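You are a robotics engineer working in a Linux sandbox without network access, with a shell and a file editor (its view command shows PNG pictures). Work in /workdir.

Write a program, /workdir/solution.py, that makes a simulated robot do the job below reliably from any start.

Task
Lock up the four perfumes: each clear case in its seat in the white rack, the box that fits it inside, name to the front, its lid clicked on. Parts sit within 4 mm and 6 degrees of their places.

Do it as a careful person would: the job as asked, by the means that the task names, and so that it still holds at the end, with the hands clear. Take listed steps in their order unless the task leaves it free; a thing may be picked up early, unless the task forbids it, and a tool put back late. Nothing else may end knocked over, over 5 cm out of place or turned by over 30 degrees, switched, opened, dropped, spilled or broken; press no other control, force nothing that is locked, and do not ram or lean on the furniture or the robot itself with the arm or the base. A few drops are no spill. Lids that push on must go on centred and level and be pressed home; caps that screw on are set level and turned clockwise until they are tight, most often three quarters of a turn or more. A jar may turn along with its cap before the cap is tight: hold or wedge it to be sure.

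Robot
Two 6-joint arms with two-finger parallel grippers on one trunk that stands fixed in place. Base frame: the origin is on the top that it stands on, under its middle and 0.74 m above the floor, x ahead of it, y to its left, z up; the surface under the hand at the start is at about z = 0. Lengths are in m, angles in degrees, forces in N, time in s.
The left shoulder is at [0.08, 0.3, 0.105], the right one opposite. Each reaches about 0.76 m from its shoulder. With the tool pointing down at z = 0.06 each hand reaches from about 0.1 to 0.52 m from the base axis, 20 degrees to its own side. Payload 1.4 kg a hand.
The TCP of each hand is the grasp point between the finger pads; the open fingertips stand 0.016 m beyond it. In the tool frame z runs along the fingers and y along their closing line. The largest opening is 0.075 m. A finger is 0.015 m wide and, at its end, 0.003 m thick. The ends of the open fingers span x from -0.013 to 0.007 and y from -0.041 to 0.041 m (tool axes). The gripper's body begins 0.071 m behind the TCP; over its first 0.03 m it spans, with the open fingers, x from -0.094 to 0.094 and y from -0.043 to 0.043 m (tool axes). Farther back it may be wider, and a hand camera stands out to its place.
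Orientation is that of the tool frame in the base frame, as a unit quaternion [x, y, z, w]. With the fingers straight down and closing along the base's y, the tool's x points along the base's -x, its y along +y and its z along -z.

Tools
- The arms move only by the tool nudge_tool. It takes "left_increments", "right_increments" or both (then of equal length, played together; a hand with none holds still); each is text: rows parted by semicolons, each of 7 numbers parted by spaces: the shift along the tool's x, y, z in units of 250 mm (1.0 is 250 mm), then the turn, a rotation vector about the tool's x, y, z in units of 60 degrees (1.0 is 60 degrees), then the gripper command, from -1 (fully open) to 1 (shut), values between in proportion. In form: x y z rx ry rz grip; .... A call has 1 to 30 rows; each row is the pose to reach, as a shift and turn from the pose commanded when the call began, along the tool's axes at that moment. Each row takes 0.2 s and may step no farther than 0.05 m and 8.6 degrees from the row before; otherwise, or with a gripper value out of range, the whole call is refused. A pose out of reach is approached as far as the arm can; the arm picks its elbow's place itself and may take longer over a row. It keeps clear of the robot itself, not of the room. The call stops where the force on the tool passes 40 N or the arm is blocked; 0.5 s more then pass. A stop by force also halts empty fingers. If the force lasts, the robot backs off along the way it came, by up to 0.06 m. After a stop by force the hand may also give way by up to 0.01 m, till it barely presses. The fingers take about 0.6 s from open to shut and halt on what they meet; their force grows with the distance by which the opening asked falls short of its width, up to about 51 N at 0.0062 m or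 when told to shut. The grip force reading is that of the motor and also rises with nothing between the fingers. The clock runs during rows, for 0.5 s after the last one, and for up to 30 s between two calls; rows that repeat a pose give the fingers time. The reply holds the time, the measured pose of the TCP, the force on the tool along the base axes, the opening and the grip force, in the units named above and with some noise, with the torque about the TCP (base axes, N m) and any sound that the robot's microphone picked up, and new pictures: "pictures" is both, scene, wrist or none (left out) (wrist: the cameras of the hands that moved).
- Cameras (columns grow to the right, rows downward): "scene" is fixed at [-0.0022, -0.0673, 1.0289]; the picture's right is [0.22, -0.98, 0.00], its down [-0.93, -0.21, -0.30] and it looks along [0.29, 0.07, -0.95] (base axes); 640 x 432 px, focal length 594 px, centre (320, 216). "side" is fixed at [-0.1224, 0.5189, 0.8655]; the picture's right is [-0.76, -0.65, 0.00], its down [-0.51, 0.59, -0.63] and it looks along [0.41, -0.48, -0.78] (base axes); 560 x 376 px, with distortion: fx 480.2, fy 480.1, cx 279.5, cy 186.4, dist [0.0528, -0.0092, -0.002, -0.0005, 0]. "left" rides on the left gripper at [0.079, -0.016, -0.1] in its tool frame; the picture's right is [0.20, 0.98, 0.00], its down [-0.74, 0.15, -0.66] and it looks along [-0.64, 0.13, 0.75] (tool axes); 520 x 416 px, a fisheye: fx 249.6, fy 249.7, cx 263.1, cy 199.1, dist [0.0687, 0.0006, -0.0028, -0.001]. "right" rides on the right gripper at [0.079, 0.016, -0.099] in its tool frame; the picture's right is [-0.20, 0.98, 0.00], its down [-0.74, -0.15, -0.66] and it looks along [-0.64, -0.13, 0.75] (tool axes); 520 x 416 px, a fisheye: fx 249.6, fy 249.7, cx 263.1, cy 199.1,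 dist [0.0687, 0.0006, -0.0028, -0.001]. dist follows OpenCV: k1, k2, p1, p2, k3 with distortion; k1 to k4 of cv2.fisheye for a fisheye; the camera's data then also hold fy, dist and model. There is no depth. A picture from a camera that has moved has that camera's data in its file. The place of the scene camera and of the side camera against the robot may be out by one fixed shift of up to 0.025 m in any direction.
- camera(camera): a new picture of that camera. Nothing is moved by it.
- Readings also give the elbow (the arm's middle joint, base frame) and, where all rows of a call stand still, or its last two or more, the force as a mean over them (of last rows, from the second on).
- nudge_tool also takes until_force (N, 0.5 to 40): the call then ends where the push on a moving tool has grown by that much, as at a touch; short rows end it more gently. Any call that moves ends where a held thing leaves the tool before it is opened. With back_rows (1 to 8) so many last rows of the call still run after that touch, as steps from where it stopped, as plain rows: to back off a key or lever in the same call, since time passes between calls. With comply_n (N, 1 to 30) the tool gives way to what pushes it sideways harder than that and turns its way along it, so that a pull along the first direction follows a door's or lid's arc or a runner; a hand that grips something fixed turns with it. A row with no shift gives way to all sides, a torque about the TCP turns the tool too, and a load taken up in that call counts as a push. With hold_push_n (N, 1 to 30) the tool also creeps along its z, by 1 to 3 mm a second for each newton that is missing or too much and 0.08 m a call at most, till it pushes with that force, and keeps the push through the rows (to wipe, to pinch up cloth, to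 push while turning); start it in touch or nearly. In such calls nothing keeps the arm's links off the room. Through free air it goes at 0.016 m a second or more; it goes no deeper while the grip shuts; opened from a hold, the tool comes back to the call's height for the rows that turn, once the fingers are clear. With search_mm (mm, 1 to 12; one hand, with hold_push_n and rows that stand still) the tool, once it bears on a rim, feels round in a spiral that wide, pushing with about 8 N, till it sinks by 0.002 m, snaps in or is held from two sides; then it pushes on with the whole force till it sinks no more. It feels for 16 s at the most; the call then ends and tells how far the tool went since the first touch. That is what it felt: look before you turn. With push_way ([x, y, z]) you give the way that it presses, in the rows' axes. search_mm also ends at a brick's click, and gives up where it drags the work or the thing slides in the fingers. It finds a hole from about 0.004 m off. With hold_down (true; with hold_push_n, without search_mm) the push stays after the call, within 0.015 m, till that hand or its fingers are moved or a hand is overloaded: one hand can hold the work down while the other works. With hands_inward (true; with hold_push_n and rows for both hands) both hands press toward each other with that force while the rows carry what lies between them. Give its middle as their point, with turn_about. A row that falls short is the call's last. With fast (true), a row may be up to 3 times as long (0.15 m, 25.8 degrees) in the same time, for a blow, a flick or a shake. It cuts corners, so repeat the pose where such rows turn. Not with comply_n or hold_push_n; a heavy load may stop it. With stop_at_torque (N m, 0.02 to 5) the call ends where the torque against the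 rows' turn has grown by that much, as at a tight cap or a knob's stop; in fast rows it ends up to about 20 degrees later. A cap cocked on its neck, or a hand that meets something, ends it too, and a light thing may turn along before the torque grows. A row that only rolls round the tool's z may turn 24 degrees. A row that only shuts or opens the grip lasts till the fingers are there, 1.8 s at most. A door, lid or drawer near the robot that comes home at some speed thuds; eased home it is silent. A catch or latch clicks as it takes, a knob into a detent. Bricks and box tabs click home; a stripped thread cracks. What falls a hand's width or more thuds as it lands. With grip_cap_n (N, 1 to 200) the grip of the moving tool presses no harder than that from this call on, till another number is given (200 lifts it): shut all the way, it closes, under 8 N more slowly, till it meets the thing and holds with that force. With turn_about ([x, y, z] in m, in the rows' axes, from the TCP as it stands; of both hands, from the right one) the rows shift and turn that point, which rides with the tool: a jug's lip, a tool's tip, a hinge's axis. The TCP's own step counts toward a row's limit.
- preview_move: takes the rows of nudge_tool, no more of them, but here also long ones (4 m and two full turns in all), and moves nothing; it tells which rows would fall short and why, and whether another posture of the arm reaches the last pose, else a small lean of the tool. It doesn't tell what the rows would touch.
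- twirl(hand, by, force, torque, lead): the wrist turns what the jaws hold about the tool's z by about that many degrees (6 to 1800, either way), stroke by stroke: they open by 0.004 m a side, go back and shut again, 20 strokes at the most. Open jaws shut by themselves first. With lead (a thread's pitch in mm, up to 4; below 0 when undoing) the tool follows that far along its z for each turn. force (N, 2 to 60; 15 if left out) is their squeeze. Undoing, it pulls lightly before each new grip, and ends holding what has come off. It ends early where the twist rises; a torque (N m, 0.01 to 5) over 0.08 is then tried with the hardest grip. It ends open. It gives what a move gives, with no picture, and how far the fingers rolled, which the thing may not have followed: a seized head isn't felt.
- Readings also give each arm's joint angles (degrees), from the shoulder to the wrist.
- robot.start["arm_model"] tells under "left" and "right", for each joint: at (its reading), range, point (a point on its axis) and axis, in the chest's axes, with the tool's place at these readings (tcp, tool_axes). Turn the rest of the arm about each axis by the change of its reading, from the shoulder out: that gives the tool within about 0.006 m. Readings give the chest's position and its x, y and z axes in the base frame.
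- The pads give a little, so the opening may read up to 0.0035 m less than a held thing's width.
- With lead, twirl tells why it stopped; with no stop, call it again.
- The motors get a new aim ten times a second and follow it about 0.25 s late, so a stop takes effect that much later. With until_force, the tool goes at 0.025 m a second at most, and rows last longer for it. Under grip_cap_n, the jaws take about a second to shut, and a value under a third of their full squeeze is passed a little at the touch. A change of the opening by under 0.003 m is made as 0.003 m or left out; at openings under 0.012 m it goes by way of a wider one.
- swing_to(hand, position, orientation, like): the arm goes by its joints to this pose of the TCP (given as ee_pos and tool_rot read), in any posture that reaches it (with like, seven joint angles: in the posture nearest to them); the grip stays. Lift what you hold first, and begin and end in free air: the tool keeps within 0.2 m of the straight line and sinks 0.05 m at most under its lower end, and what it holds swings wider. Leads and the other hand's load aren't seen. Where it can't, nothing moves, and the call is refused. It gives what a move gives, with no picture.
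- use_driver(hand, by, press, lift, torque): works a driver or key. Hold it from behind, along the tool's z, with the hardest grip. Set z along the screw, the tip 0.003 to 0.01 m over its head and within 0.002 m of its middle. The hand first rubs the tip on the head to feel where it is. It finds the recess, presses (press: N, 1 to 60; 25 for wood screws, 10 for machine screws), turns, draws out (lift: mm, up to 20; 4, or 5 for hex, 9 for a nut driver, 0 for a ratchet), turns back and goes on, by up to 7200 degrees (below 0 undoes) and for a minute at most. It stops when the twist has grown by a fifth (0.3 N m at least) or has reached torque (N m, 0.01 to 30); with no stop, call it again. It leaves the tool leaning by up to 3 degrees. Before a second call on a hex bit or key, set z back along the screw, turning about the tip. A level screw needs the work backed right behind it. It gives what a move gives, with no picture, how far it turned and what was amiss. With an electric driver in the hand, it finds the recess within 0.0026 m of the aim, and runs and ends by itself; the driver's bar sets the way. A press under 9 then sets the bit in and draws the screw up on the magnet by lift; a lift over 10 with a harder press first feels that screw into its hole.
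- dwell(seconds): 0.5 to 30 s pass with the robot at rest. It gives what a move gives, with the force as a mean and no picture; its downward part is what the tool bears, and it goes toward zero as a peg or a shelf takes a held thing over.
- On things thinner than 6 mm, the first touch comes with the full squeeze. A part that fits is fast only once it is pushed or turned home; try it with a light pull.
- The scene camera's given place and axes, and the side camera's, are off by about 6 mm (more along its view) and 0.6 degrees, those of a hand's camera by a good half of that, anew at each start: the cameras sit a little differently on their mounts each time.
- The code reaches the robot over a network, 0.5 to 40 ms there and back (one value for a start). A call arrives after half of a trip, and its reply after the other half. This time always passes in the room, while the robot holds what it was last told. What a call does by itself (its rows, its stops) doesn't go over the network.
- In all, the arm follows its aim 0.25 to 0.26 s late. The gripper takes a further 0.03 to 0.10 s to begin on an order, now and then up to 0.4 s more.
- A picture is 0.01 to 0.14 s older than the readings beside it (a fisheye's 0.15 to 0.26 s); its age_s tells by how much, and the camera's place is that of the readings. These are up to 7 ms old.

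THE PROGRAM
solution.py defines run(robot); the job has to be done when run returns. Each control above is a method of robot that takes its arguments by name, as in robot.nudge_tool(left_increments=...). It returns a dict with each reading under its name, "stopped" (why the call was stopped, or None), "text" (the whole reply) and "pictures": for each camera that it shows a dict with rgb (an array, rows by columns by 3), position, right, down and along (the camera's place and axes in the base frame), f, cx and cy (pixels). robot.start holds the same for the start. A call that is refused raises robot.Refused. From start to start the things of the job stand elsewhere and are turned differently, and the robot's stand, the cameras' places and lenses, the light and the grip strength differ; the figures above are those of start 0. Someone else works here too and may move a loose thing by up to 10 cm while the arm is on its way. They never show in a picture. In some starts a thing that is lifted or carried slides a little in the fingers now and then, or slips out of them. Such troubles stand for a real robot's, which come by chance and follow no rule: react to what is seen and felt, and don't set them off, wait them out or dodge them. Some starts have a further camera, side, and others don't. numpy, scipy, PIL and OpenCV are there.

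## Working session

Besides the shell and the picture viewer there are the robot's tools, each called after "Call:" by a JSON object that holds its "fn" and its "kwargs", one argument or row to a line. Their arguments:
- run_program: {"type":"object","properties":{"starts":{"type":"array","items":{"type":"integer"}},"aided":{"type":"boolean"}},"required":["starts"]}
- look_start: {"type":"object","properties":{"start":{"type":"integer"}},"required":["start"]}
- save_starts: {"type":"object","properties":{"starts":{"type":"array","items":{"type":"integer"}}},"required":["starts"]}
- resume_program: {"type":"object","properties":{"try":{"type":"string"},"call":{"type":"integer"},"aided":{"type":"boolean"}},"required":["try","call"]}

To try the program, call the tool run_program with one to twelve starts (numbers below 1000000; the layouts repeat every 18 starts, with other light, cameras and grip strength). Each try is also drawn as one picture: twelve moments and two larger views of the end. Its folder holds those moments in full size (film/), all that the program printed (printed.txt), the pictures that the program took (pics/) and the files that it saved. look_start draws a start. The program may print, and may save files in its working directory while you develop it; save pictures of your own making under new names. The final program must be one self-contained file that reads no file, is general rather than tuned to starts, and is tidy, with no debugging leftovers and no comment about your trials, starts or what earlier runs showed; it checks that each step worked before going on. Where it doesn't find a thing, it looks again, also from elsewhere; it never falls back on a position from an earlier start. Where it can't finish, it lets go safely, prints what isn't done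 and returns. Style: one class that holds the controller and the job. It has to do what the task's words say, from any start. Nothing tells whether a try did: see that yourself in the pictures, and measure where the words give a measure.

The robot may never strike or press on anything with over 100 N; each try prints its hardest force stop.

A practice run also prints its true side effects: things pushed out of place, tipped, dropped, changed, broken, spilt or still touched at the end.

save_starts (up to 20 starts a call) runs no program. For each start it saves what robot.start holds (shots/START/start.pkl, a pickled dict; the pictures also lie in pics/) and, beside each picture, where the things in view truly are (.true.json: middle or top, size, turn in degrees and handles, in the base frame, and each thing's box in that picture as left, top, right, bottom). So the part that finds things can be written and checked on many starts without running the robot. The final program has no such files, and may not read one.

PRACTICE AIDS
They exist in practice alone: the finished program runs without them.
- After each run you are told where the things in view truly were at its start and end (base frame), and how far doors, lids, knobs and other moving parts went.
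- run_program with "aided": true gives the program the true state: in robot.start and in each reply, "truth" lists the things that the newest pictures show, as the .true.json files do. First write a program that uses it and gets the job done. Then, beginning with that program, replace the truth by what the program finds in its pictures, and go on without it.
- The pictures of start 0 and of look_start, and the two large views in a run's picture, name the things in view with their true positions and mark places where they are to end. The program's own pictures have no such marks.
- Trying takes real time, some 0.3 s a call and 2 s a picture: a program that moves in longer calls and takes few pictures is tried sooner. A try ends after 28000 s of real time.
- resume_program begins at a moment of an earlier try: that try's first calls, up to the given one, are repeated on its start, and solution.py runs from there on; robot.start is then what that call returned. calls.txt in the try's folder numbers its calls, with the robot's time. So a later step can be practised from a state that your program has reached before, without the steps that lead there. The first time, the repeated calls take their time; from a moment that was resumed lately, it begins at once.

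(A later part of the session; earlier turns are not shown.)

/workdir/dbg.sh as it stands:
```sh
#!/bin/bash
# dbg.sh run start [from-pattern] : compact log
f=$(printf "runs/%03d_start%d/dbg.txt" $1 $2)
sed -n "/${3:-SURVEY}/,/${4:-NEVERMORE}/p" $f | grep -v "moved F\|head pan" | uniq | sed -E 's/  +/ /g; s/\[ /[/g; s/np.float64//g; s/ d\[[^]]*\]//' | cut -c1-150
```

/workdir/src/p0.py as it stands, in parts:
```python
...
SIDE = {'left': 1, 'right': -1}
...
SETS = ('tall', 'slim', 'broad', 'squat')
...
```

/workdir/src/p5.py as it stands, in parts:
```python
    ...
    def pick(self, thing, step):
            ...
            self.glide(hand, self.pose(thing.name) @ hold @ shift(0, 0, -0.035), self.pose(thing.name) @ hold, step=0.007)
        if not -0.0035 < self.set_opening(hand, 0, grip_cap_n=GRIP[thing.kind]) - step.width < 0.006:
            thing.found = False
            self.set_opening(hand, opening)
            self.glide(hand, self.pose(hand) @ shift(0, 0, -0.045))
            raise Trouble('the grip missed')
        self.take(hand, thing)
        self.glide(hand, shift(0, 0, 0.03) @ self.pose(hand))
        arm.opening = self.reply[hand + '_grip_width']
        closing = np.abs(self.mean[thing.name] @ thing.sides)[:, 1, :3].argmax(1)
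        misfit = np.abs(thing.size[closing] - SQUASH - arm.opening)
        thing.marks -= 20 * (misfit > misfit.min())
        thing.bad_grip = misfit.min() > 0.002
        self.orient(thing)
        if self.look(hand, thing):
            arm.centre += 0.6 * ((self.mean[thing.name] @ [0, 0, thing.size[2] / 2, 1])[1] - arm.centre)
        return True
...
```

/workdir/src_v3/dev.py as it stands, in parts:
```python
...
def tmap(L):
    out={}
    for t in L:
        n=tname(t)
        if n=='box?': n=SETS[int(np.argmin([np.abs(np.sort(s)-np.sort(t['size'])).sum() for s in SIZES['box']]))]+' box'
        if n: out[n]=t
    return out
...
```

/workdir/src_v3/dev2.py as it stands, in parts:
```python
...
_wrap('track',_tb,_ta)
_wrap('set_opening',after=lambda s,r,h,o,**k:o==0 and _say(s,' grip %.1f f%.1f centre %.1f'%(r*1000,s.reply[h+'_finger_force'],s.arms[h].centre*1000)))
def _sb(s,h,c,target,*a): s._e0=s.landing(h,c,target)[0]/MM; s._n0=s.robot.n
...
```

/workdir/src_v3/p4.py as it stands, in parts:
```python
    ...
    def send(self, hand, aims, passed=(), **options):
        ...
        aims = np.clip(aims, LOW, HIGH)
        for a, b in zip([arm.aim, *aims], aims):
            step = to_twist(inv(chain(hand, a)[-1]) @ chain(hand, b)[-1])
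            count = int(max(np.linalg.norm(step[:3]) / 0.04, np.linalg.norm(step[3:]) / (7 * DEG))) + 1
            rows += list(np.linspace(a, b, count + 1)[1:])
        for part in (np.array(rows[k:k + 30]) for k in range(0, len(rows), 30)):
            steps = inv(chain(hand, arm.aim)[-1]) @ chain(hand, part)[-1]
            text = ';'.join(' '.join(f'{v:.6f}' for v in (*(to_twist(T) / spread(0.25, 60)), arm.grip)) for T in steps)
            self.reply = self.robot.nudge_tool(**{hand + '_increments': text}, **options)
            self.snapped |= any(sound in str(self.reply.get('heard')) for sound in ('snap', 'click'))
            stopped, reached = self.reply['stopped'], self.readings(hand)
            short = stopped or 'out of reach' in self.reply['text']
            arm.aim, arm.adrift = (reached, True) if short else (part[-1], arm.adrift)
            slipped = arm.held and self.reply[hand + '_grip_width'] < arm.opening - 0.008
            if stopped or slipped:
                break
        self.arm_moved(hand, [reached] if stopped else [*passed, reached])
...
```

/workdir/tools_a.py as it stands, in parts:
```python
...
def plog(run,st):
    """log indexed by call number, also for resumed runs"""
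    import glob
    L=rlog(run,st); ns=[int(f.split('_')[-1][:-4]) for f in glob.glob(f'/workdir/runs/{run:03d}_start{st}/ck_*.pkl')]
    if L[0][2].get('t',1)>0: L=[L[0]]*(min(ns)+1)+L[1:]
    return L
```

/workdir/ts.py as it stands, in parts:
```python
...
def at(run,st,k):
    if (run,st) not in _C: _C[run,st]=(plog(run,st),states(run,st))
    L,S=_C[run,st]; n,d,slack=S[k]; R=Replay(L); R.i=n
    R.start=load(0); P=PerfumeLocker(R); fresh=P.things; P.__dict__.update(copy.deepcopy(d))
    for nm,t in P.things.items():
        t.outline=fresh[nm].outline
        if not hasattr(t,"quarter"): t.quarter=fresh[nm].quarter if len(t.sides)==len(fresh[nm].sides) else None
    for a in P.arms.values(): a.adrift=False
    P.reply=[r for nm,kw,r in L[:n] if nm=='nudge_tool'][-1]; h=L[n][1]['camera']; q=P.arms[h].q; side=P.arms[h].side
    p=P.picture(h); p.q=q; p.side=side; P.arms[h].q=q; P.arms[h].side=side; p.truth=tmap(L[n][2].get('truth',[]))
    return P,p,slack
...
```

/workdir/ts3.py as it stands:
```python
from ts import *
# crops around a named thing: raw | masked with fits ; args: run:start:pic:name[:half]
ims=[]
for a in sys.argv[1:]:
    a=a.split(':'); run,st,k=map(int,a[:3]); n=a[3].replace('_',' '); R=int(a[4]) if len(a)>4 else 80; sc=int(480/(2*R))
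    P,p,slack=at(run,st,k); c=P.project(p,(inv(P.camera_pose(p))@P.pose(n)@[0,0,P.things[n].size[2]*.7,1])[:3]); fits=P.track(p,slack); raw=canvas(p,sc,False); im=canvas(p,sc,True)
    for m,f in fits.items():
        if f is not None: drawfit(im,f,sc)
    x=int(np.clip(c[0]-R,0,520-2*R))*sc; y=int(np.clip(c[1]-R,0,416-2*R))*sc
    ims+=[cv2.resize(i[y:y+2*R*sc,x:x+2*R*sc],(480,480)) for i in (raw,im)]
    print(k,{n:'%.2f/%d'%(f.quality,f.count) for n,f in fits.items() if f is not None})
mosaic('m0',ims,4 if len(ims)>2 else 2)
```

View /workdir/runs/020_start110/film.png

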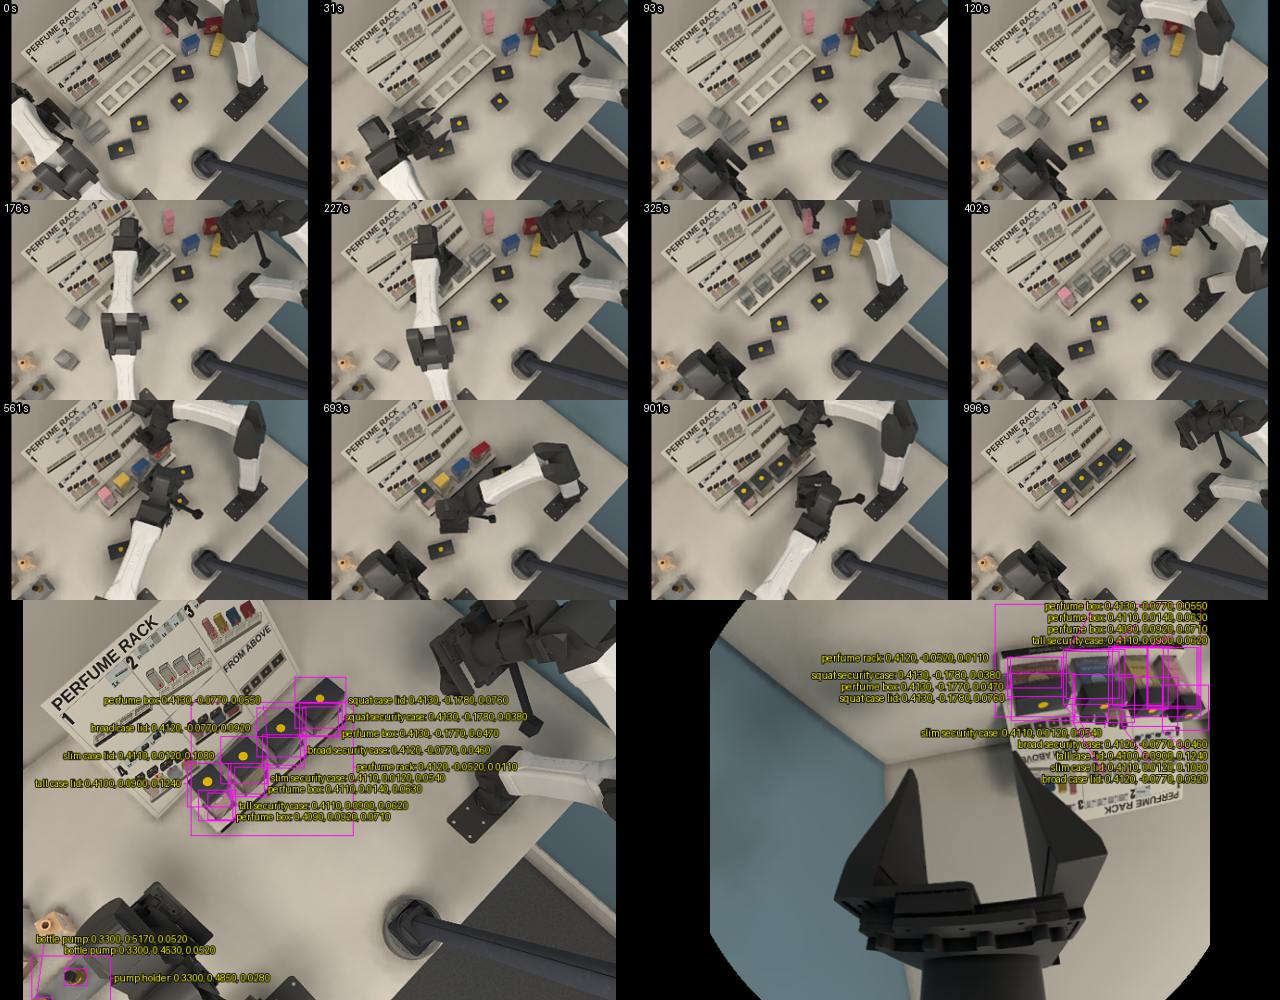

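```bash
cd /workdir; export OMP_NUM_THREADS=1 OPENBLAS_NUM_THREADS=1; awk '/^\[2(4[89]|[5-8][0-9]) /' runs/020_start110/dbg.txt | sed -E 's/  +/ /g; s/\[ /[/g; s/ d\[[^]]*\]//' | cut -c1-150 | head -50; echo; awk '/^\[(23[0-6]) /' runs/020_start110/dbg.txt | sed -E 's/  +/ /g; s/\[ /[/g' | cut -c1-170; grep -A14 "PLAN squat lid" runs/020_start110/dbg.txt | sed -E 's/  +/ /g; s/\[ /[/g; s/ d\[[^]]*\]//' | cut -c1-150; python3 ts3.py 20:110:61:squat_box:90 20:110:63:squat_box:50 20:110:68:squat_box:90 20:110:70:squat_box:70
```

```text
[248 565s] pic 67 l rack:80/275 sqc:52/72! *sqb:95/87 EST[-1. 0.2 67.3] TRUE[1. -1. 68.] y0 t1/0
[250 571s] settle [0.7 -0.4] -> [0. -0. -0.8 0.6 0.3] n 2 h 10.0
[251 574s] moved F [0. 0.3 -1. ] rel [0.6 -1.4 45.8 -2.3 0. 0.3]
[253 581s] moved F [3.4 0.9 3.1] rel [0.5 0.5 11.4 0. 0.1 0.1]
[256 585s] pic 68 r rack:77/53 sqc:68/47! *sqb:21/55! EST[0. 0. -0.] TRUE[2. 1. 0.] y1 t11/11
[257 587s] view 69 right [329.1 -311.8 220. ]
[258 587s] pic 69 r rack:92/68 sqc:58/53! *sqb:32/59! EST[-0. 0. -0.] TRUE[2. 1. 0.] y1 t11/11
[260 597s] view 70 left [279.4 -19.8 190.9]
[261 597s] pic 70 l rack:88/77 sqc:30/43! *sqb:55/43 EST[-1.2 -0.3 -0. ] TRUE[2. 1. 0.] y1 t11/11
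[261 597s] RECHECK squat box True True
[261 597s] PLAN tall lid left w49 t25 half0 at [214.5 -105.8 0. ] up1.0 
[264 602s] pic 71 l rack:86/97 *tal:100/96
[266 607s] grip 48.6 f33.5 centre 1.8
[268 609s] pic 72 l rack:86/101 sqc:11/59! *tal:98/51
[271 619s] pic 73 l rack:92/28 tac:88/71 *tal:100/51 EST[0.5 -3.8 42.7] TRUE[-0.1 -5. 43. ] y-1 t6/0
[272 619s] pic 74 r rack:88/233 tac:66/71 brc:38/57! sqc:32/52! *tal:83/49 EST[1. -3.8 42.5] TRUE[-0.1 -5. 43. ] y-1 t6/0
[279 639s] settle [1. 3.3] -> [-0.3 -0.2 0. -0.3 1.6] n 6 h 24.0
[280 639s] pic 75 l rack:92/38 tac:88/63 *tal:84/52 EST[-0.8 -2.1 30.6] TRUE[-2.1 -4. 31. ] y0 t4/0
[281 639s] pic 76 r rack:85/236 tac:61/70! sqc:26/52! *tal:73/52 EST[-0.5 -2.3 27.7] TRUE[-2.1 -4. 31. ] y0 t4/0
[284 648s] settle [-0.4 -0.1] -> [-0.3 0.3 -0.9 0.4 -1. ] n 3 h 24.9
[285 648s] pic 77 l rack:88/36 tac:82/63 *tal:94/51 EST[-0.8 -3.2 34.1] TRUE[-2.1 -5. 35. ] y-3 t5/0
[286 648s] pic 78 r rack:85/236 tac:64/71! sqc:28/52! *tal:82/51 EST[-0.7 -3.2 34.2] TRUE[-2.1 -5. 35. ] y-3 t5/0
[289 657s] settle [-0.4 -0.1] -> [0.4 0.3 -0.5 -0.3 -0.7] n 3 h 24.5

[230 532s] pic 61 r rack:86/51 sqc:47/59! *sqb:100/43 d[-0.1 0.1 -0.1 0. 0.1 -0.1] EST[0.6 -0.4 65.7] TRUE[3. -2. 69.] y0 t2/0
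[231 535s] settle [-0.8 1. ] -> [0.4 0.1 0.3 0.1 0. ] n 1 h 9.7
[232 538s] moved F [-6.9 -1.9 -2. ] rel [0.5 -0.5 52.1 -0.2 -0. -0. ]
[233 540s] moved F [-1.2 -1.4 22.1] rel [-0.7 3.2 48.8 4.2 1.5 -0.1]
[235 544s] push [0 0 -8] rel [-1.2 3. 52.3 4.5 1.6 -0.1] clicked False
[236 546s] moved F [-5.1 -1.3 -4.4] rel [0.8 -4.9 73.9 -0.8 0.1 0. ]
[236 546s] TROUBLE squat box Trouble('it sticks')
[352 799s] PLAN squat lid right w49 t35 half0 at [233.4 173.4 0. ] up1.0 
[355 806s] pic 91 r rack:80/83 *sql:100/118
[357 810s] grip 48.8 f33.7 centre -1.4
[359 812s] pic 92 r rack:82/57 *sql:87/62
[362 824s] pic 93 r rack:83/18 sqc:61/47! *sql:76/59 EST[-1.1 -0.7 39.4] TRUE[-1. -1. 33.] y2 t6/11
[363 824s] pic 94 l rack:78/94 sqc:43/60! *sql:85/48 EST[-2. -0.6 39.2] TRUE[-1. -1. 33.] y2 t6/11
[368 838s] settle [1.8 4.7] -> [0.2 0.2 -0.2 0.7 -0.7] n 4 h 23.0
[369 838s] pic 95 r rack:85/20 sqc:70/47 *sql:79/63 EST[-2.9 0.9 29.5] TRUE[1. 0. 23.] y1 t4/11
[370 838s] pic 96 l rack:80/92 sqc:43/58! *sql:84/51 EST[-2.9 0.9 29.2] TRUE[1. 0. 23.] y1 t4/11
[377 858s] settle [2.5 -0.6] -> [-0.2 -0. 0.3 1.3 -0.5] n 7 h 23.6
[378 858s] pic 97 r rack:86/23 sqc:68/45 *sql:82/62 EST[-0.7 1.4 30.2] TRUE[3. 0.1 24. ] y0 t4/11
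[379 858s] pic 98 l rack:80/93 sqc:43/57! *sql:82/51 EST[-0.7 1.3 29.8] TRUE[3. 0.1 24. ] y0 t4/11
[382 868s] settle [0.2 -1. ] -> [-0.1 0. 0.5 1.2 -0.5] n 3 h 24.3
[383 872s] moved F [-4.5 -1.4 4.5] rel [2. -1.4 10.8 -0.1 0.5 -0.4]
[385 876s] push [0 0 -8] rel [1.4 -1.6 11.7 -0.1 0.5 -0.5] clicked False
61 {'tall lid': '0.95/96', 'slim lid': '0.84/80', 'broad lid': '0.90/84', 'squat lid': '1.00/40', 'rack': '0.86/51', 'slim box': '1.00/24', 'tall box': '0.62/16', 'squat case': '0.47/59', 'tall case': '0.61/28', 'slim case': '0.76/17', 'squat box': '1.00/43'}
63 {'rack': '0.84/276', 'broad lid': '1.00/87', 'slim lid': '1.00/68', 'tall lid': '1.00/45', 'squat case': '0.57/93', 'broad box': '0.92/25', 'broad case': '0.58/65', 'slim case': '0.69/58', 'tall case': '0.96/53', 'squat box': '0.90/88'}
68 {'tall lid': '1.00/96', 'broad lid': '0.85/94', 'slim lid': '0.94/51', 'rack': '0.77/53', 'broad box': '1.00/32', 'slim box': '1.00/27', 'squat lid': '1.00/22', 'squat case': '0.68/47', 'tall case': '0.73/22', 'broad case': '0.90/20', 'slim case': '0.72/18', 'squat box': '0.22/55'}
70 {'broad lid': '1.00/76', 'rack': '0.88/77', 'broad box': '0.97/39', 'broad case': '0.49/63', 'squat case': '0.30/43', 'slim case': '0.81/32', 'squat box': '0.56/43'}
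```

View /workdir/v/m0.png

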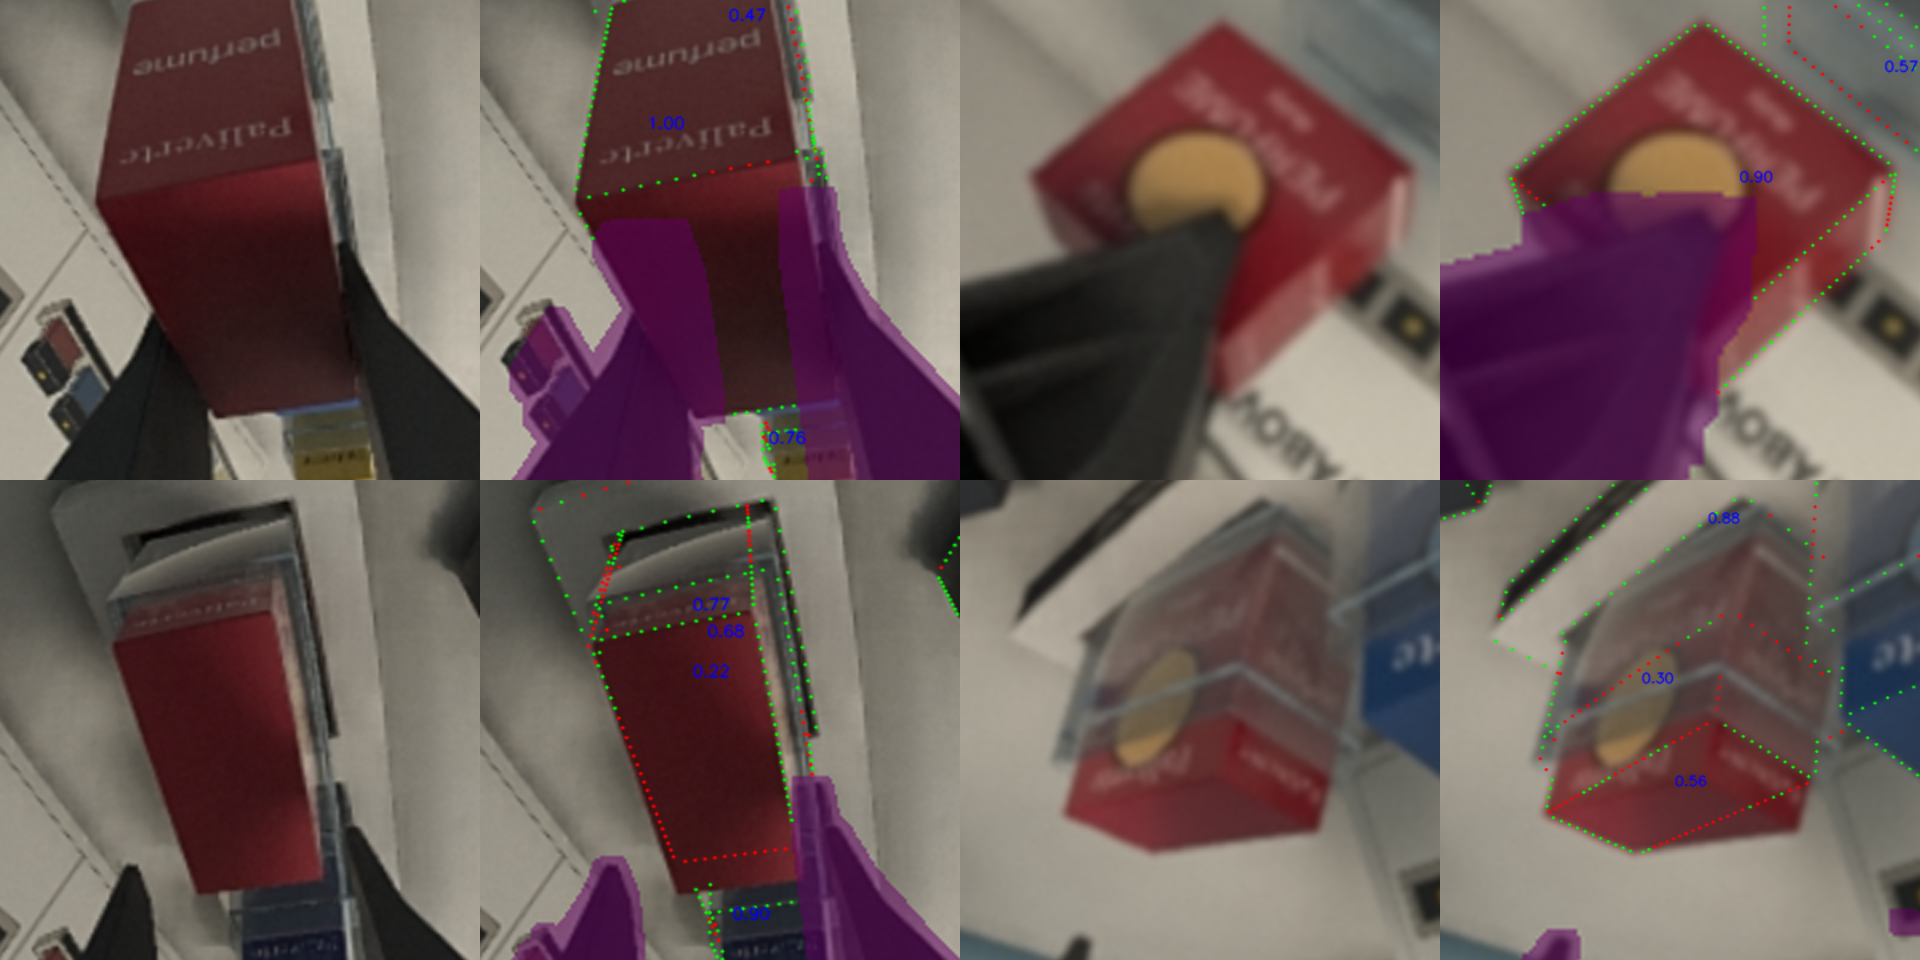

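```bash
cd /workdir; export OMP_NUM_THREADS=1 OPENBLAS_NUM_THREADS=1; cat > tt.py <<'E'
# truth of things over calls: tt.py run start from to name1 name2 ..
from ts import *
run,st,a,b=map(int,sys.argv[1:5]); L=plog(run,st); last=None
for i in range(a,min(b+1,len(L))):
    T=tmap(L[i][2].get('truth',[])); s=' | '.join('%s %s y%d t%d'%(n[:2]+n.split('_')[-1][0],np.round(np.array(T[m]['centre'])*1000).astype(int),T[m]['yaw'],T[m]['tilt']) for n in sys.argv[5:] for m in [n.replace('_',' ')] if m in T)
    if s and s!=last: print(i,L[i][0][:3],s)
    last=s or last
E
python3 tt.py 20 110 222 450 squat_case squat_box; awk '/^\[(38[3-9]|39[0-9]|4[0-4][0-9]) /' runs/020_start110/dbg.txt | sed -E 's/  +/ /g; s/\[ /[/g; s/ d\[[^]]*\]//' | cut -c1-150 | grep -v settle
```

```text
222 cam sqc [ 413 -178   38] y-90 t0 | sqb [ 360 -433   56] y-125 t2
223 nud sqc [ 413 -178   38] y-90 t0 | sqb [ 412 -183  123] y-89 t3
225 nud sqc [ 413 -178   38] y-90 t0 | sqb [ 408 -185  113] y-89 t2
226 nud sqc [ 413 -178   38] y-90 t0 | sqb [ 412 -182  116] y-89 t2
227 nud sqc [ 413 -178   38] y-90 t0 | sqb [ 411 -182  116] y-90 t2
229 nud sqc [ 413 -178   38] y-90 t0 | sqb [ 411 -181  116] y-90 t2
231 nud sqc [ 413 -178   38] y-90 t0 | sqb [ 411 -182  116] y-89 t2
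232 nud sqc [ 413 -178   38] y-90 t0 | sqb [ 411 -182  104] y-89 t2
233 nud sqc [ 413 -177   38] y-90 t0 | sqb [ 410 -182  103] y-89 t1
235 nud sqc [ 413 -177   38] y-90 t0 | sqb [ 411 -182  103] y-89 t1
236 nud sqc [ 414 -177   38] y-90 t0 | sqb [ 406 -182  126] y-88 t5
237 nud sqc [ 414 -177   38] y-90 t0 | sqb [ 410 -182  123] y-88 t1
238 nud sqc [ 414 -177   38] y-90 t0 | sqb [ 411 -182  124] y-88 t1
241 nud sqc [ 414 -177   38] y-90 t0 | sqb [ 410 -175  106] y-89 t2
242 nud sqc [ 414 -177   38] y-90 t0 | sqb [ 410 -175  115] y-89 t2
243 nud sqc [ 414 -177   38] y-90 t0 | sqb [ 410 -176  115] y-89 t2
246 nud sqc [ 414 -177   38] y-90 t0 | sqb [ 413 -178  115] y-90 t1
249 nud sqc [ 414 -177   38] y-90 t0 | sqb [ 413 -178  113] y-91 t1
250 nud sqc [ 414 -177   38] y-90 t0 | sqb [ 413 -177  113] y-90 t1
251 nud sqc [ 413 -177   38] y-90 t0 | sqb [ 413 -177   93] y-90 t2
252 nud sqc [ 413 -177   38] y-90 t0 | sqb [ 413 -178   93] y-90 t2
253 nud sqc [ 413 -177   38] y-90 t0 | sqb [ 414 -178   58] y-91 t0
254 nud sqc [ 412 -177   38] y-89 t1 | sqb [ 413 -177   56] y-89 t3
255 nud sqc [ 414 -176   45] y-91 t11 | sqb [ 415 -178   54] y-90 t11
325 nud sqc [ 414 -177   45] y-91 t11 | sqb [ 415 -178   54] y-90 t11
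346 nud sqc [ 414 -177   45] y-91 t11 | sqb [ 415 -178   53] y-90 t11
364 nud sqc [ 414 -177   45] y-91 t11 | sqb [ 415 -179   53] y-90 t11
380 nud sqc [ 414 -177   45] y-91 t11 | sqb [ 416 -179   53] y-91 t11
383 nud sqc [ 414 -177   45] y-91 t10 | sqb [ 416 -179   53] y-91 t10
384 nud sqc [ 414 -177   45] y-90 t10 | sqb [ 416 -179   53] y-91 t10
387 nud sqc [ 414 -177   45] y-90 t11 | sqb [ 415 -180   53] y-91 t11
396 nud sqc [ 414 -177   45] y-90 t10 | sqb [ 416 -180   53] y-90 t10
397 nud sqc [ 414 -177   45] y-90 t10 | sqb [ 415 -180   53] y-90 t10
398 nud sqc [ 414 -177   45] y-90 t10 | sqb [ 416 -180   53] y-90 t10
400 nud sqc [ 415 -177   45] y-90 t10 | sqb [ 416 -180   53] y-90 t10
404 nud sqc [ 414 -177   45] y-90 t10 | sqb [ 416 -180   53] y-90 t10
408 nud sqc [ 414 -177   45] y-89 t10 | sqb [ 416 -180   53] y-89 t10
410 nud sqc [ 414 -177   45] y-89 t10 | sqb [ 416 -181   53] y-89 t10
421 nud sqc [ 415 -177   45] y-89 t10 | sqb [ 416 -180   53] y-89 t11
422 nud sqc [ 415 -178   44] y-89 t10 | sqb [ 416 -181   53] y-89 t10
423 nud sqc [ 415 -178   45] y-89 t10 | sqb [ 416 -181   53] y-89 t10
425 nud sqc [ 415 -178   45] y-90 t10 | sqb [ 416 -181   53] y-89 t10
434 nud sqc [ 413 -178   38] y-90 t0 | sqb [ 413 -177   47] y-88 t0
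442 nud sqc [ 413 -177   38] y-89 t0 | sqb [ 412 -176   47] y-88 t0
443 nud sqc [ 413 -177   38] y-89 t0 | sqb [ 412 -177   47] y-88 t0
444 nud sqc [ 413 -178   38] y-89 t0 | sqb [ 413 -177   47] y-88 t0
[383 872s] moved F [-4.5 -1.4 4.5] rel [2. -1.4 10.8 -0.1 0.5 -0.4]
[385 876s] push [0 0 -8] rel [1.4 -1.6 11.7 -0.1 0.5 -0.5] clicked False
[386 876s] pic 99 l rack:81/93 sqc:38/44! *sql:78/51 EST[-1.9 1.7 11.9] TRUE[2. 1. 6.] y-1 t0/10
[387 878s] moved F [5.2 1.5 1.9] rel [1.4 -2.7 35.3 -3.9 -0.5 -0.6]
[388 878s] pic 100 r rack:85/20 sqc:65/47! *sql:88/60 EST[-1.2 1.7 34.8] TRUE[2. 1. 28.] y-1 t4/11
[389 878s] pic 101 l rack:80/93 sqc:40/60! *sql:86/50 EST[-2. 1.7 34.3] TRUE[2. 1. 28.] y-1 t4/11
[394 889s] pic 102 r rack:86/23 sqc:64/34! *sql:86/61 EST[-0.3 -0.2 31. ] TRUE[4. -1. 25.] y0 t4/11
[395 889s] pic 103 l rack:80/93 sqc:43/57! *sql:86/51 EST[-0.4 -0.2 30.9] TRUE[4. -1. 25.] y0 t4/11
[396 894s] moved F [-3.2 -0.3 3.7] rel [1. -1.4 10.4 -0.8 0.1 0.1]
[398 897s] push [0 0 -8] rel [0.2 -1.1 11.5 -0.8 0.1 -0. ] clicked False
[399 897s] pic 104 l rack:78/93 sqc:36/41! *sql:86/51 EST[-0.5 1.1 11.8] TRUE[4. -0. 6.] y0 t1/10
[400 900s] moved F [5.7 -0.4 2.5] rel [0.8 -1.9 33.9 -4.3 -0.7 0. ]
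[401 900s] pic 105 r rack:85/20 sqc:66/48! *sql:85/60 EST[-0.4 1.2 33.3] TRUE[4. -1. 27.] y0 t4/10
[402 900s] pic 106 l rack:77/93 sqc:41/58! *sql:84/51 EST[-0.6 1.3 33. ] TRUE[4. -1. 27.] y0 t4/10
[405 904s] pic 107 r rack:82/23 sqc:63/47! *sql:79/63 EST[1. -0.2 29.6] TRUE[6. -1. 24.] y0 t4/10
[406 904s] pic 108 l rack:80/92 sqc:37/56! *sql:87/49 EST[1.1 -0.2 29.8] TRUE[6. -1. 24.] y0 t4/10
[408 912s] moved F [-7. -1.2 3.7] rel [-0. -0.5 10.1 -0.8 0.3 0.6]
[410 916s] push [0 0 -8] rel [-0.7 -0.3 11.6 -0.8 0.3 0.4] clicked False
[411 916s] pic 109 l rack:78/93 sqc:35/42! *sql:84/50 EST[0.2 0.4 12.3] TRUE[4. -0.1 6. ] y-1 t1/10
[412 918s] moved F [2.4 -0.2 0.1] rel [0.3 -1.6 32.5 -4.1 -0.8 0.4]
[413 918s] pic 110 r rack:86/23 sqc:66/48! *sql:86/61 EST[0.3 1. 31.4] TRUE[4. -0.1 25. ] y-1 t4/10
[414 918s] pic 111 l rack:78/92 sqc:42/57! *sql:80/50 EST[0.1 0.9 30.9] TRUE[4. -0.1 25. ] y-1 t4/10
[419 929s] pic 112 r rack:90/21 sqc:51/35! *sql:80/60 EST[-1.6 0.3 31.4] TRUE[2. -1. 26.] y-2 t4/10
[420 929s] pic 113 l rack:78/92 sqc:43/57! *sql:72/50 EST[-1.7 0.4 31.5] TRUE[3. -1.1 26. ] y-2 t4/10
[421 934s] moved F [-6.1 -0.7 3.5] rel [3.3 -0.7 11.2 -0.2 -1.1 -0.2]
[423 937s] push [0 0 -8] rel [2.4 -1. 12.2 -0.3 -1. -0.3] clicked False
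[424 937s] pic 114 l rack:78/92 sqc:43/44! *sql:82/73 EST[-2.1 1.4 14.3] TRUE[1. -1. 9.] y-2 t5/10
[425 940s] moved F [4.8 1. 1.6] rel [1.1 -2. 33.9 -3.6 3.9 0. ]
[426 940s] pic 115 r rack:77/22! sqc:58/53! *sql:80/45 EST[-1.6 1.5 33.3] TRUE[1. -1. 28.] y-1 t5/10
[427 940s] pic 116 l rack:77/92 sqc:42/57! *sql:93/73 EST[-1.7 1.8 33.3] TRUE[1. -1. 28.] y-1 t5/10
[432 951s] pic 117 r rack:77/22! sqc:53/52! *sql:90/44 EST[-0.4 -0.9 28.8] TRUE[2. -3. 24.] y0 t4/10
[433 951s] pic 118 l rack:79/93 sqc:41/56! *sql:89/46 EST[-0.2 -0. 30.1] TRUE[3. -3. 24.] y0 t4/10
[438 963s] pic 119 r rack:75/24! sqc:80/52 *sql:88/43 EST[1.8 -1.6 31. ] TRUE[2. -3. 32.] y1 t5/0
[439 963s] pic 120 l rack:86/93 sqc:80/57 *sql:95/47 EST[1.4 -1.4 31. ] TRUE[2. -3. 32.] y1 t5/0
[442 974s] moved F [-1.3 1. 0.9] rel [1. -1.1 -0.4 0.1 0.1 -0.4]
[445 983s] push [0 0 -8] rel [-0.2 -1.2 -1.3 0.1 0.4 -0.5] clicked False
[446 985s] NOTE ['heard: snap']
[447 986s] push [0 0 -16] rel [-0. -1.2 -3.4 0.1 0.5 -0.4] clicked True
```

```bash
cd /workdir; export OMP_NUM_THREADS=1 OPENBLAS_NUM_THREADS=1; cat > t44.py <<'E'
# box releases: opening reached, box/case truth after opening and after drawing back
from ts import *
import glob,re
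for d in sorted(glob.glob(sys.argv[1])):
    run,st=int(d[5:8]),int(d.split('start')[1]); L=plog(run,st); TR={}; hist=[]
    for i,(nm,kw,r) in enumerate(L):
        TR.update(tmap(r.get('truth',[]))); hist.append(dict(TR))
    g={h:-1 for h in SIDE}
    for i,(nm,kw,r) in enumerate(L):
        if nm!='nudge_tool': continue
        h='left' if 'left_increments' in kw else 'right'; grip=float(kw[h+'_increments'].split()[-1])
        if g[h]==1 and grip<1:
            A,B,C=hist[i-1],hist[i],hist[i+1]; tcp=np.array(r[h+'_ee_pos'])
            for s in SETS:
                b,c=s+' box',s+' case'
                if b in A and c in A and np.linalg.norm(np.subtract(A[b]['centre'],A[c]['centre'])[:2])<.01 and np.linalg.norm(tcp[:2]-A[b]['centre'][:2])<.035 and A[b]['centre'][2]-A[c]['centre'][2]>.011:
                    z=lambda X:(X[b]['centre'][2]-A[c]['centre'][2])*1000-9
                    flag=z(B)>1.5 or C[c]['tilt']>0 or abs((1-grip)*37.5-r[h+'_grip_width']*1000)>1.5
                    if flag or len(sys.argv)>2: print(run,st,i,s,'ask %.1f got %.1f f%.1f'%((1-grip)*37.5,r[h+'_grip_width']*1000,r[h+'_finger_force']),'z %.0f %.0f %.0f'%(z(A),z(B),z(C)),'tilt',B[c]['tilt'],C[c]['tilt'],'!'*flag)
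        g[h]=grip
E
python3 t44.py 'runs/020_start1[01]0' v; python3 t44.py 'runs/020_start101' v; echo; python3 t44.py 'runs/0[12][06789]_start*'
```

```text
20 110 160 tall ask 48.9 got 48.8 f0.1 z 4 -0 -0 tilt 0 0 
20 110 182 slim ask 60.7 got 60.7 f0.0 z 11 0 0 tilt 0 0 
20 110 213 broad ask 46.9 got 46.9 f0.0 z 9 0 0 tilt 0 0 
20 110 254 squat ask 46.9 got 46.2 f0.1 z 11 9 7 tilt 1 11 !
20 101 152 tall ask 48.7 got 48.8 f0.1 z 10 1 -0 tilt 2 0 
20 101 178 slim ask 60.7 got 60.7 f0.0 z 11 0 0 tilt 0 0 
20 101 196 broad ask 46.8 got 46.8 f0.1 z 11 0 0 tilt 0 0 
20 101 217 squat ask 47.6 got 47.8 f0.0 z 12 1 0 tilt 5 0 

16 0 243 squat ask 46.7 got 46.9 f0.0 z 10 2 0 tilt 5 0 !
16 1 203 broad ask 72.8 got 72.8 f0.1 z 13 2 0 tilt 3 0 !
17 11 305 squat ask 47.8 got 47.3 f0.1 z 10 2 0 tilt 6 0 !
18 12 240 broad ask 72.7 got 72.7 f0.2 z 9 3 0 tilt 4 0 !
18 13 320 squat ask 47.7 got 47.9 f0.2 z 7 2 0 tilt 6 0 !
18 14 208 broad ask 46.8 got 46.7 f0.0 z 5 2 0 tilt 4 0 !
18 8 226 slim ask 60.8 got 60.7 f0.1 z 7 2 0 tilt 3 0 !
18 8 277 squat ask 48.2 got 47.6 f0.0 z 3 2 0 tilt 7 0 !
20 103 298 broad ask 72.8 got 72.6 f0.0 z 2 2 0 tilt 3 0 !
20 104 205 broad ask 46.7 got 46.8 f0.0 z 2 2 0 tilt 4 0 !
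20 109 229 broad ask 72.8 got 72.8 f0.0 z 11 2 0 tilt 4 0 !
20 110 254 squat ask 46.9 got 46.2 f0.1 z 11 9 7 tilt 1 11 !
```

```bash
cd /workdir; export OMP_NUM_THREADS=1 OPENBLAS_NUM_THREADS=1; ./dbg.sh 20 101 | grep "pic" | grep " l .*\*..l\| r .*\*..l\|\*..c" | cut -c1-110 | head -48
```

```text
[33 100s] pic 13 l rack:93/206 *sqc:98/180
[37 107s] pic 14 l rack:77/136 *sqc:92/116
[39 114s] pic 15 l rack:85/78 *sqc:72/114 EST[-2.5 0.1 31.6] TRUE[-2.5 -1. 32. ] y0 t1/0
[47 133s] pic 16 l rack:89/78 *sqc:75/113 EST[1.9 1.9 23.2] TRUE[0.5 -0. 24. ] y0 t1/0
[50 139s] pic 17 l rack:90/80 *sqc:78/110 EST[0.1 0.5 22.3] TRUE[-0.5 -1. 23. ] y0 t0/0
[55 148s] pic 18 l rack:83/87 *sqc:95/113 EST[0.2 -0.3 -0. ] TRUE[-0.5 -1. 0. ] y0 t0/0
[59 157s] pic 19 l *brc:98/173
[63 164s] pic 20 l *brc:95/112
[66 173s] pic 21 l rack:77/119 *brc:87/116 EST[-1.3 0. 34.8] TRUE[-1.5 -0. 35. ] y0 t3/0
[72 187s] pic 22 l rack:77/120 *brc:89/114 EST[1. 0.6 23.9] TRUE[0.5 -0. 24. ] y0 t2/0
[77 196s] pic 23 l rack:77/140 *brc:96/120 EST[0.3 0. -0. ] TRUE[-0.5 -0. 0. ] y0 t0/0
[80 202s] pic 24 l rack:91/86 *slc:93/163
[84 209s] pic 25 l rack:86/137 brc:24/62! *slc:92/107
[86 213s] pic 26 l rack:76/158 *slc:89/115 EST[-1.2 1.6 30.1] TRUE[-1.5 2. 30. ] y0 t3/0
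[91 224s] pic 27 l rack:75/160 *slc:79/116 EST[0.2 0.6 23.8] TRUE[-0.5 1. 24. ] y-1 t2/0
[96 233s] pic 28 l rack:83/188 *slc:94/122 EST[0. -0.3 -0. ] TRUE[-0.5 0. -0. ] y-1 t0/0
[99 240s] pic 29 l rack:95/90 *tac:98/159
[103 247s] pic 30 l rack:97/76 *tac:94/107
[105 251s] pic 31 l rack:85/211 *tac:95/103 EST[-2. -2.2 32.3] TRUE[-2.5 -2. 32. ] y0 t3/0
[109 259s] pic 32 l rack:83/213 *tac:91/106 EST[0.8 0.5 24.3] TRUE[0.5 1. 24. ] y0 t2/0
[115 270s] pic 33 l rack:90/273 *tac:94/113 EST[-0.3 -0.3 -0. ] TRUE[-0.5 0. 0. ] y0 t0/0
[223 519s] pic 57 l rack:78/114 tac:100/34 *tal:100/96
[227 525s] pic 58 l rack:74/98 tac:94/71 *tal:94/51
[230 536s] pic 59 l rack:81/100 tac:68/76 *tal:98/51 EST[-0.3 -5. 38.9] TRUE[-1. -5. 38.] y-1 t6/0
[231 536s] pic 60 r rack:57/49! tac:77/71 *tal:98/51 EST[-0.3 -5.4 38.7] TRUE[-1. -5. 38.] y-1 t6/0
[235 544s] pic 61 l rack:84/103 tac:81/72 *tal:96/51 EST[-1.2 -3. 30.9] TRUE[-1. -3. 31.] y0 t4/0
[236 544s] pic 62 r rack:61/47! tac:66/68 *tal:80/51 EST[-1.1 -2.7 30.4] TRUE[-1. -3. 31.] y0 t4/0
[248 576s] pic 63 r rack:83/131 *sll:84/104
[252 583s] pic 64 r rack:77/88 slc:72/22! *sll:100/52
[255 593s] pic 65 r rack:72/25! slc:77/53 *sll:84/53 EST[1.2 -4.3 43.1] TRUE[1. -4. 43.] y0 t4/0
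[256 593s] pic 66 l rack:82/180 slc:67/88 *sll:91/69 EST[1.2 -4.4 43. ] TRUE[1. -4. 43.] y0 t4/0
[260 601s] pic 67 r slc:84/45 rack:75/24! *sll:77/54 EST[1.3 -2. 30.3] TRUE[1. -1. 30.] y-1 t3/0
[261 601s] pic 68 l rack:83/179 slc:73/89 *sll:90/64 EST[0.8 -1.9 29.9] TRUE[1. -1. 30.] y-1 t3/0
[271 627s] pic 69 r rack:92/98 *brl:100/112
[275 633s] pic 70 r rack:96/122 brc:68/44! *brl:100/57
[278 642s] pic 71 r rack:67/34! brc:50/57! *brl:84/58 EST[0.6 -1.4 39. ] TRUE[1. -1. 39.] y1 t5/0
[279 642s] pic 72 l rack:83/242 brc:60/65! *brl:85/71 EST[0.6 -1.4 38.9] TRUE[1. -1. 39.] y1 t5/0
[284 653s] pic 73 r rack:72/37 brc:62/56! *brl:92/57 EST[-0.8 -0.2 32. ] TRUE[-0. -1. 32.] y2 t4/0
[285 653s] pic 74 l rack:84/240 brc:62/64! *brl:85/69 EST[-0.4 -0.7 31.9] TRUE[-0. -1. 32.] y2 t4/0
[297 681s] pic 75 r rack:75/66 *sql:100/118
[301 688s] pic 76 r rack:80/61 *sql:98/61
[304 698s] pic 77 r rack:78/32 sqc:71/35 *sql:87/63 EST[-1.1 0. 39.2] TRUE[-2. 0. 39.] y0 t5/0
[305 698s] pic 78 l rack:82/179 sqc:90/44 *sql:93/61 EST[-1. -0.1 38.8] TRUE[-2. 0. 39.] y0 t5/0
[309 706s] pic 79 r rack:79/34 sqc:57/47! *sql:91/62 EST[-0.5 0.4 29.9] TRUE[0. 0. 30.] y0 t4/0
[310 706s] pic 80 l rack:82/179 sqc:88/43 *sql:93/62 EST[-0.1 0.3 30.3] TRUE[0. 0. 31.] y0 t4/0
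```

```bash
cd /workdir; export OMP_NUM_THREADS=1 OPENBLAS_NUM_THREADS=1; python3 ts3.py 20:101:13:squat_case:80 20:101:14:squat_case:110 20:101:18:squat_case:80 20:101:80:squat_case:50
```

```text
13 {'rack': '0.93/206', 'tall box': '1.00/79', 'squat lid': '0.90/63', 'slim box': '1.00/57', 'slim case': '0.88/126', 'broad box': '1.00/39', 'slim lid': '1.00/29', 'squat box': '1.00/30', 'broad case': '0.97/69', 'tall case': '0.95/61', 'squat case': '0.98/180'}
14 {'rack': '0.78/136', 'squat lid': '0.95/91', 'tall box': '1.00/72', 'slim box': '1.00/57', 'slim case': '0.82/146', 'broad box': '1.00/18', 'tall case': '0.68/44', 'broad case': '0.94/33', 'squat case': '0.92/116'}
18 {'broad lid': '1.00/112', 'rack': '0.84/87', 'slim box': '1.00/51', 'tall box': '1.00/26', 'broad box': '1.00/35', 'tall lid': '0.96/23', 'squat case': '0.96/113'}
80 {'rack': '0.83/179', 'broad lid': '0.90/112', 'slim lid': '0.75/104', 'tall lid': '0.56/50', 'squat case': '0.88/43', 'slim case': '0.91/32', 'tall case': '0.96/25', 'broad case': '0.45/22', 'squat lid': '0.94/62'}
```

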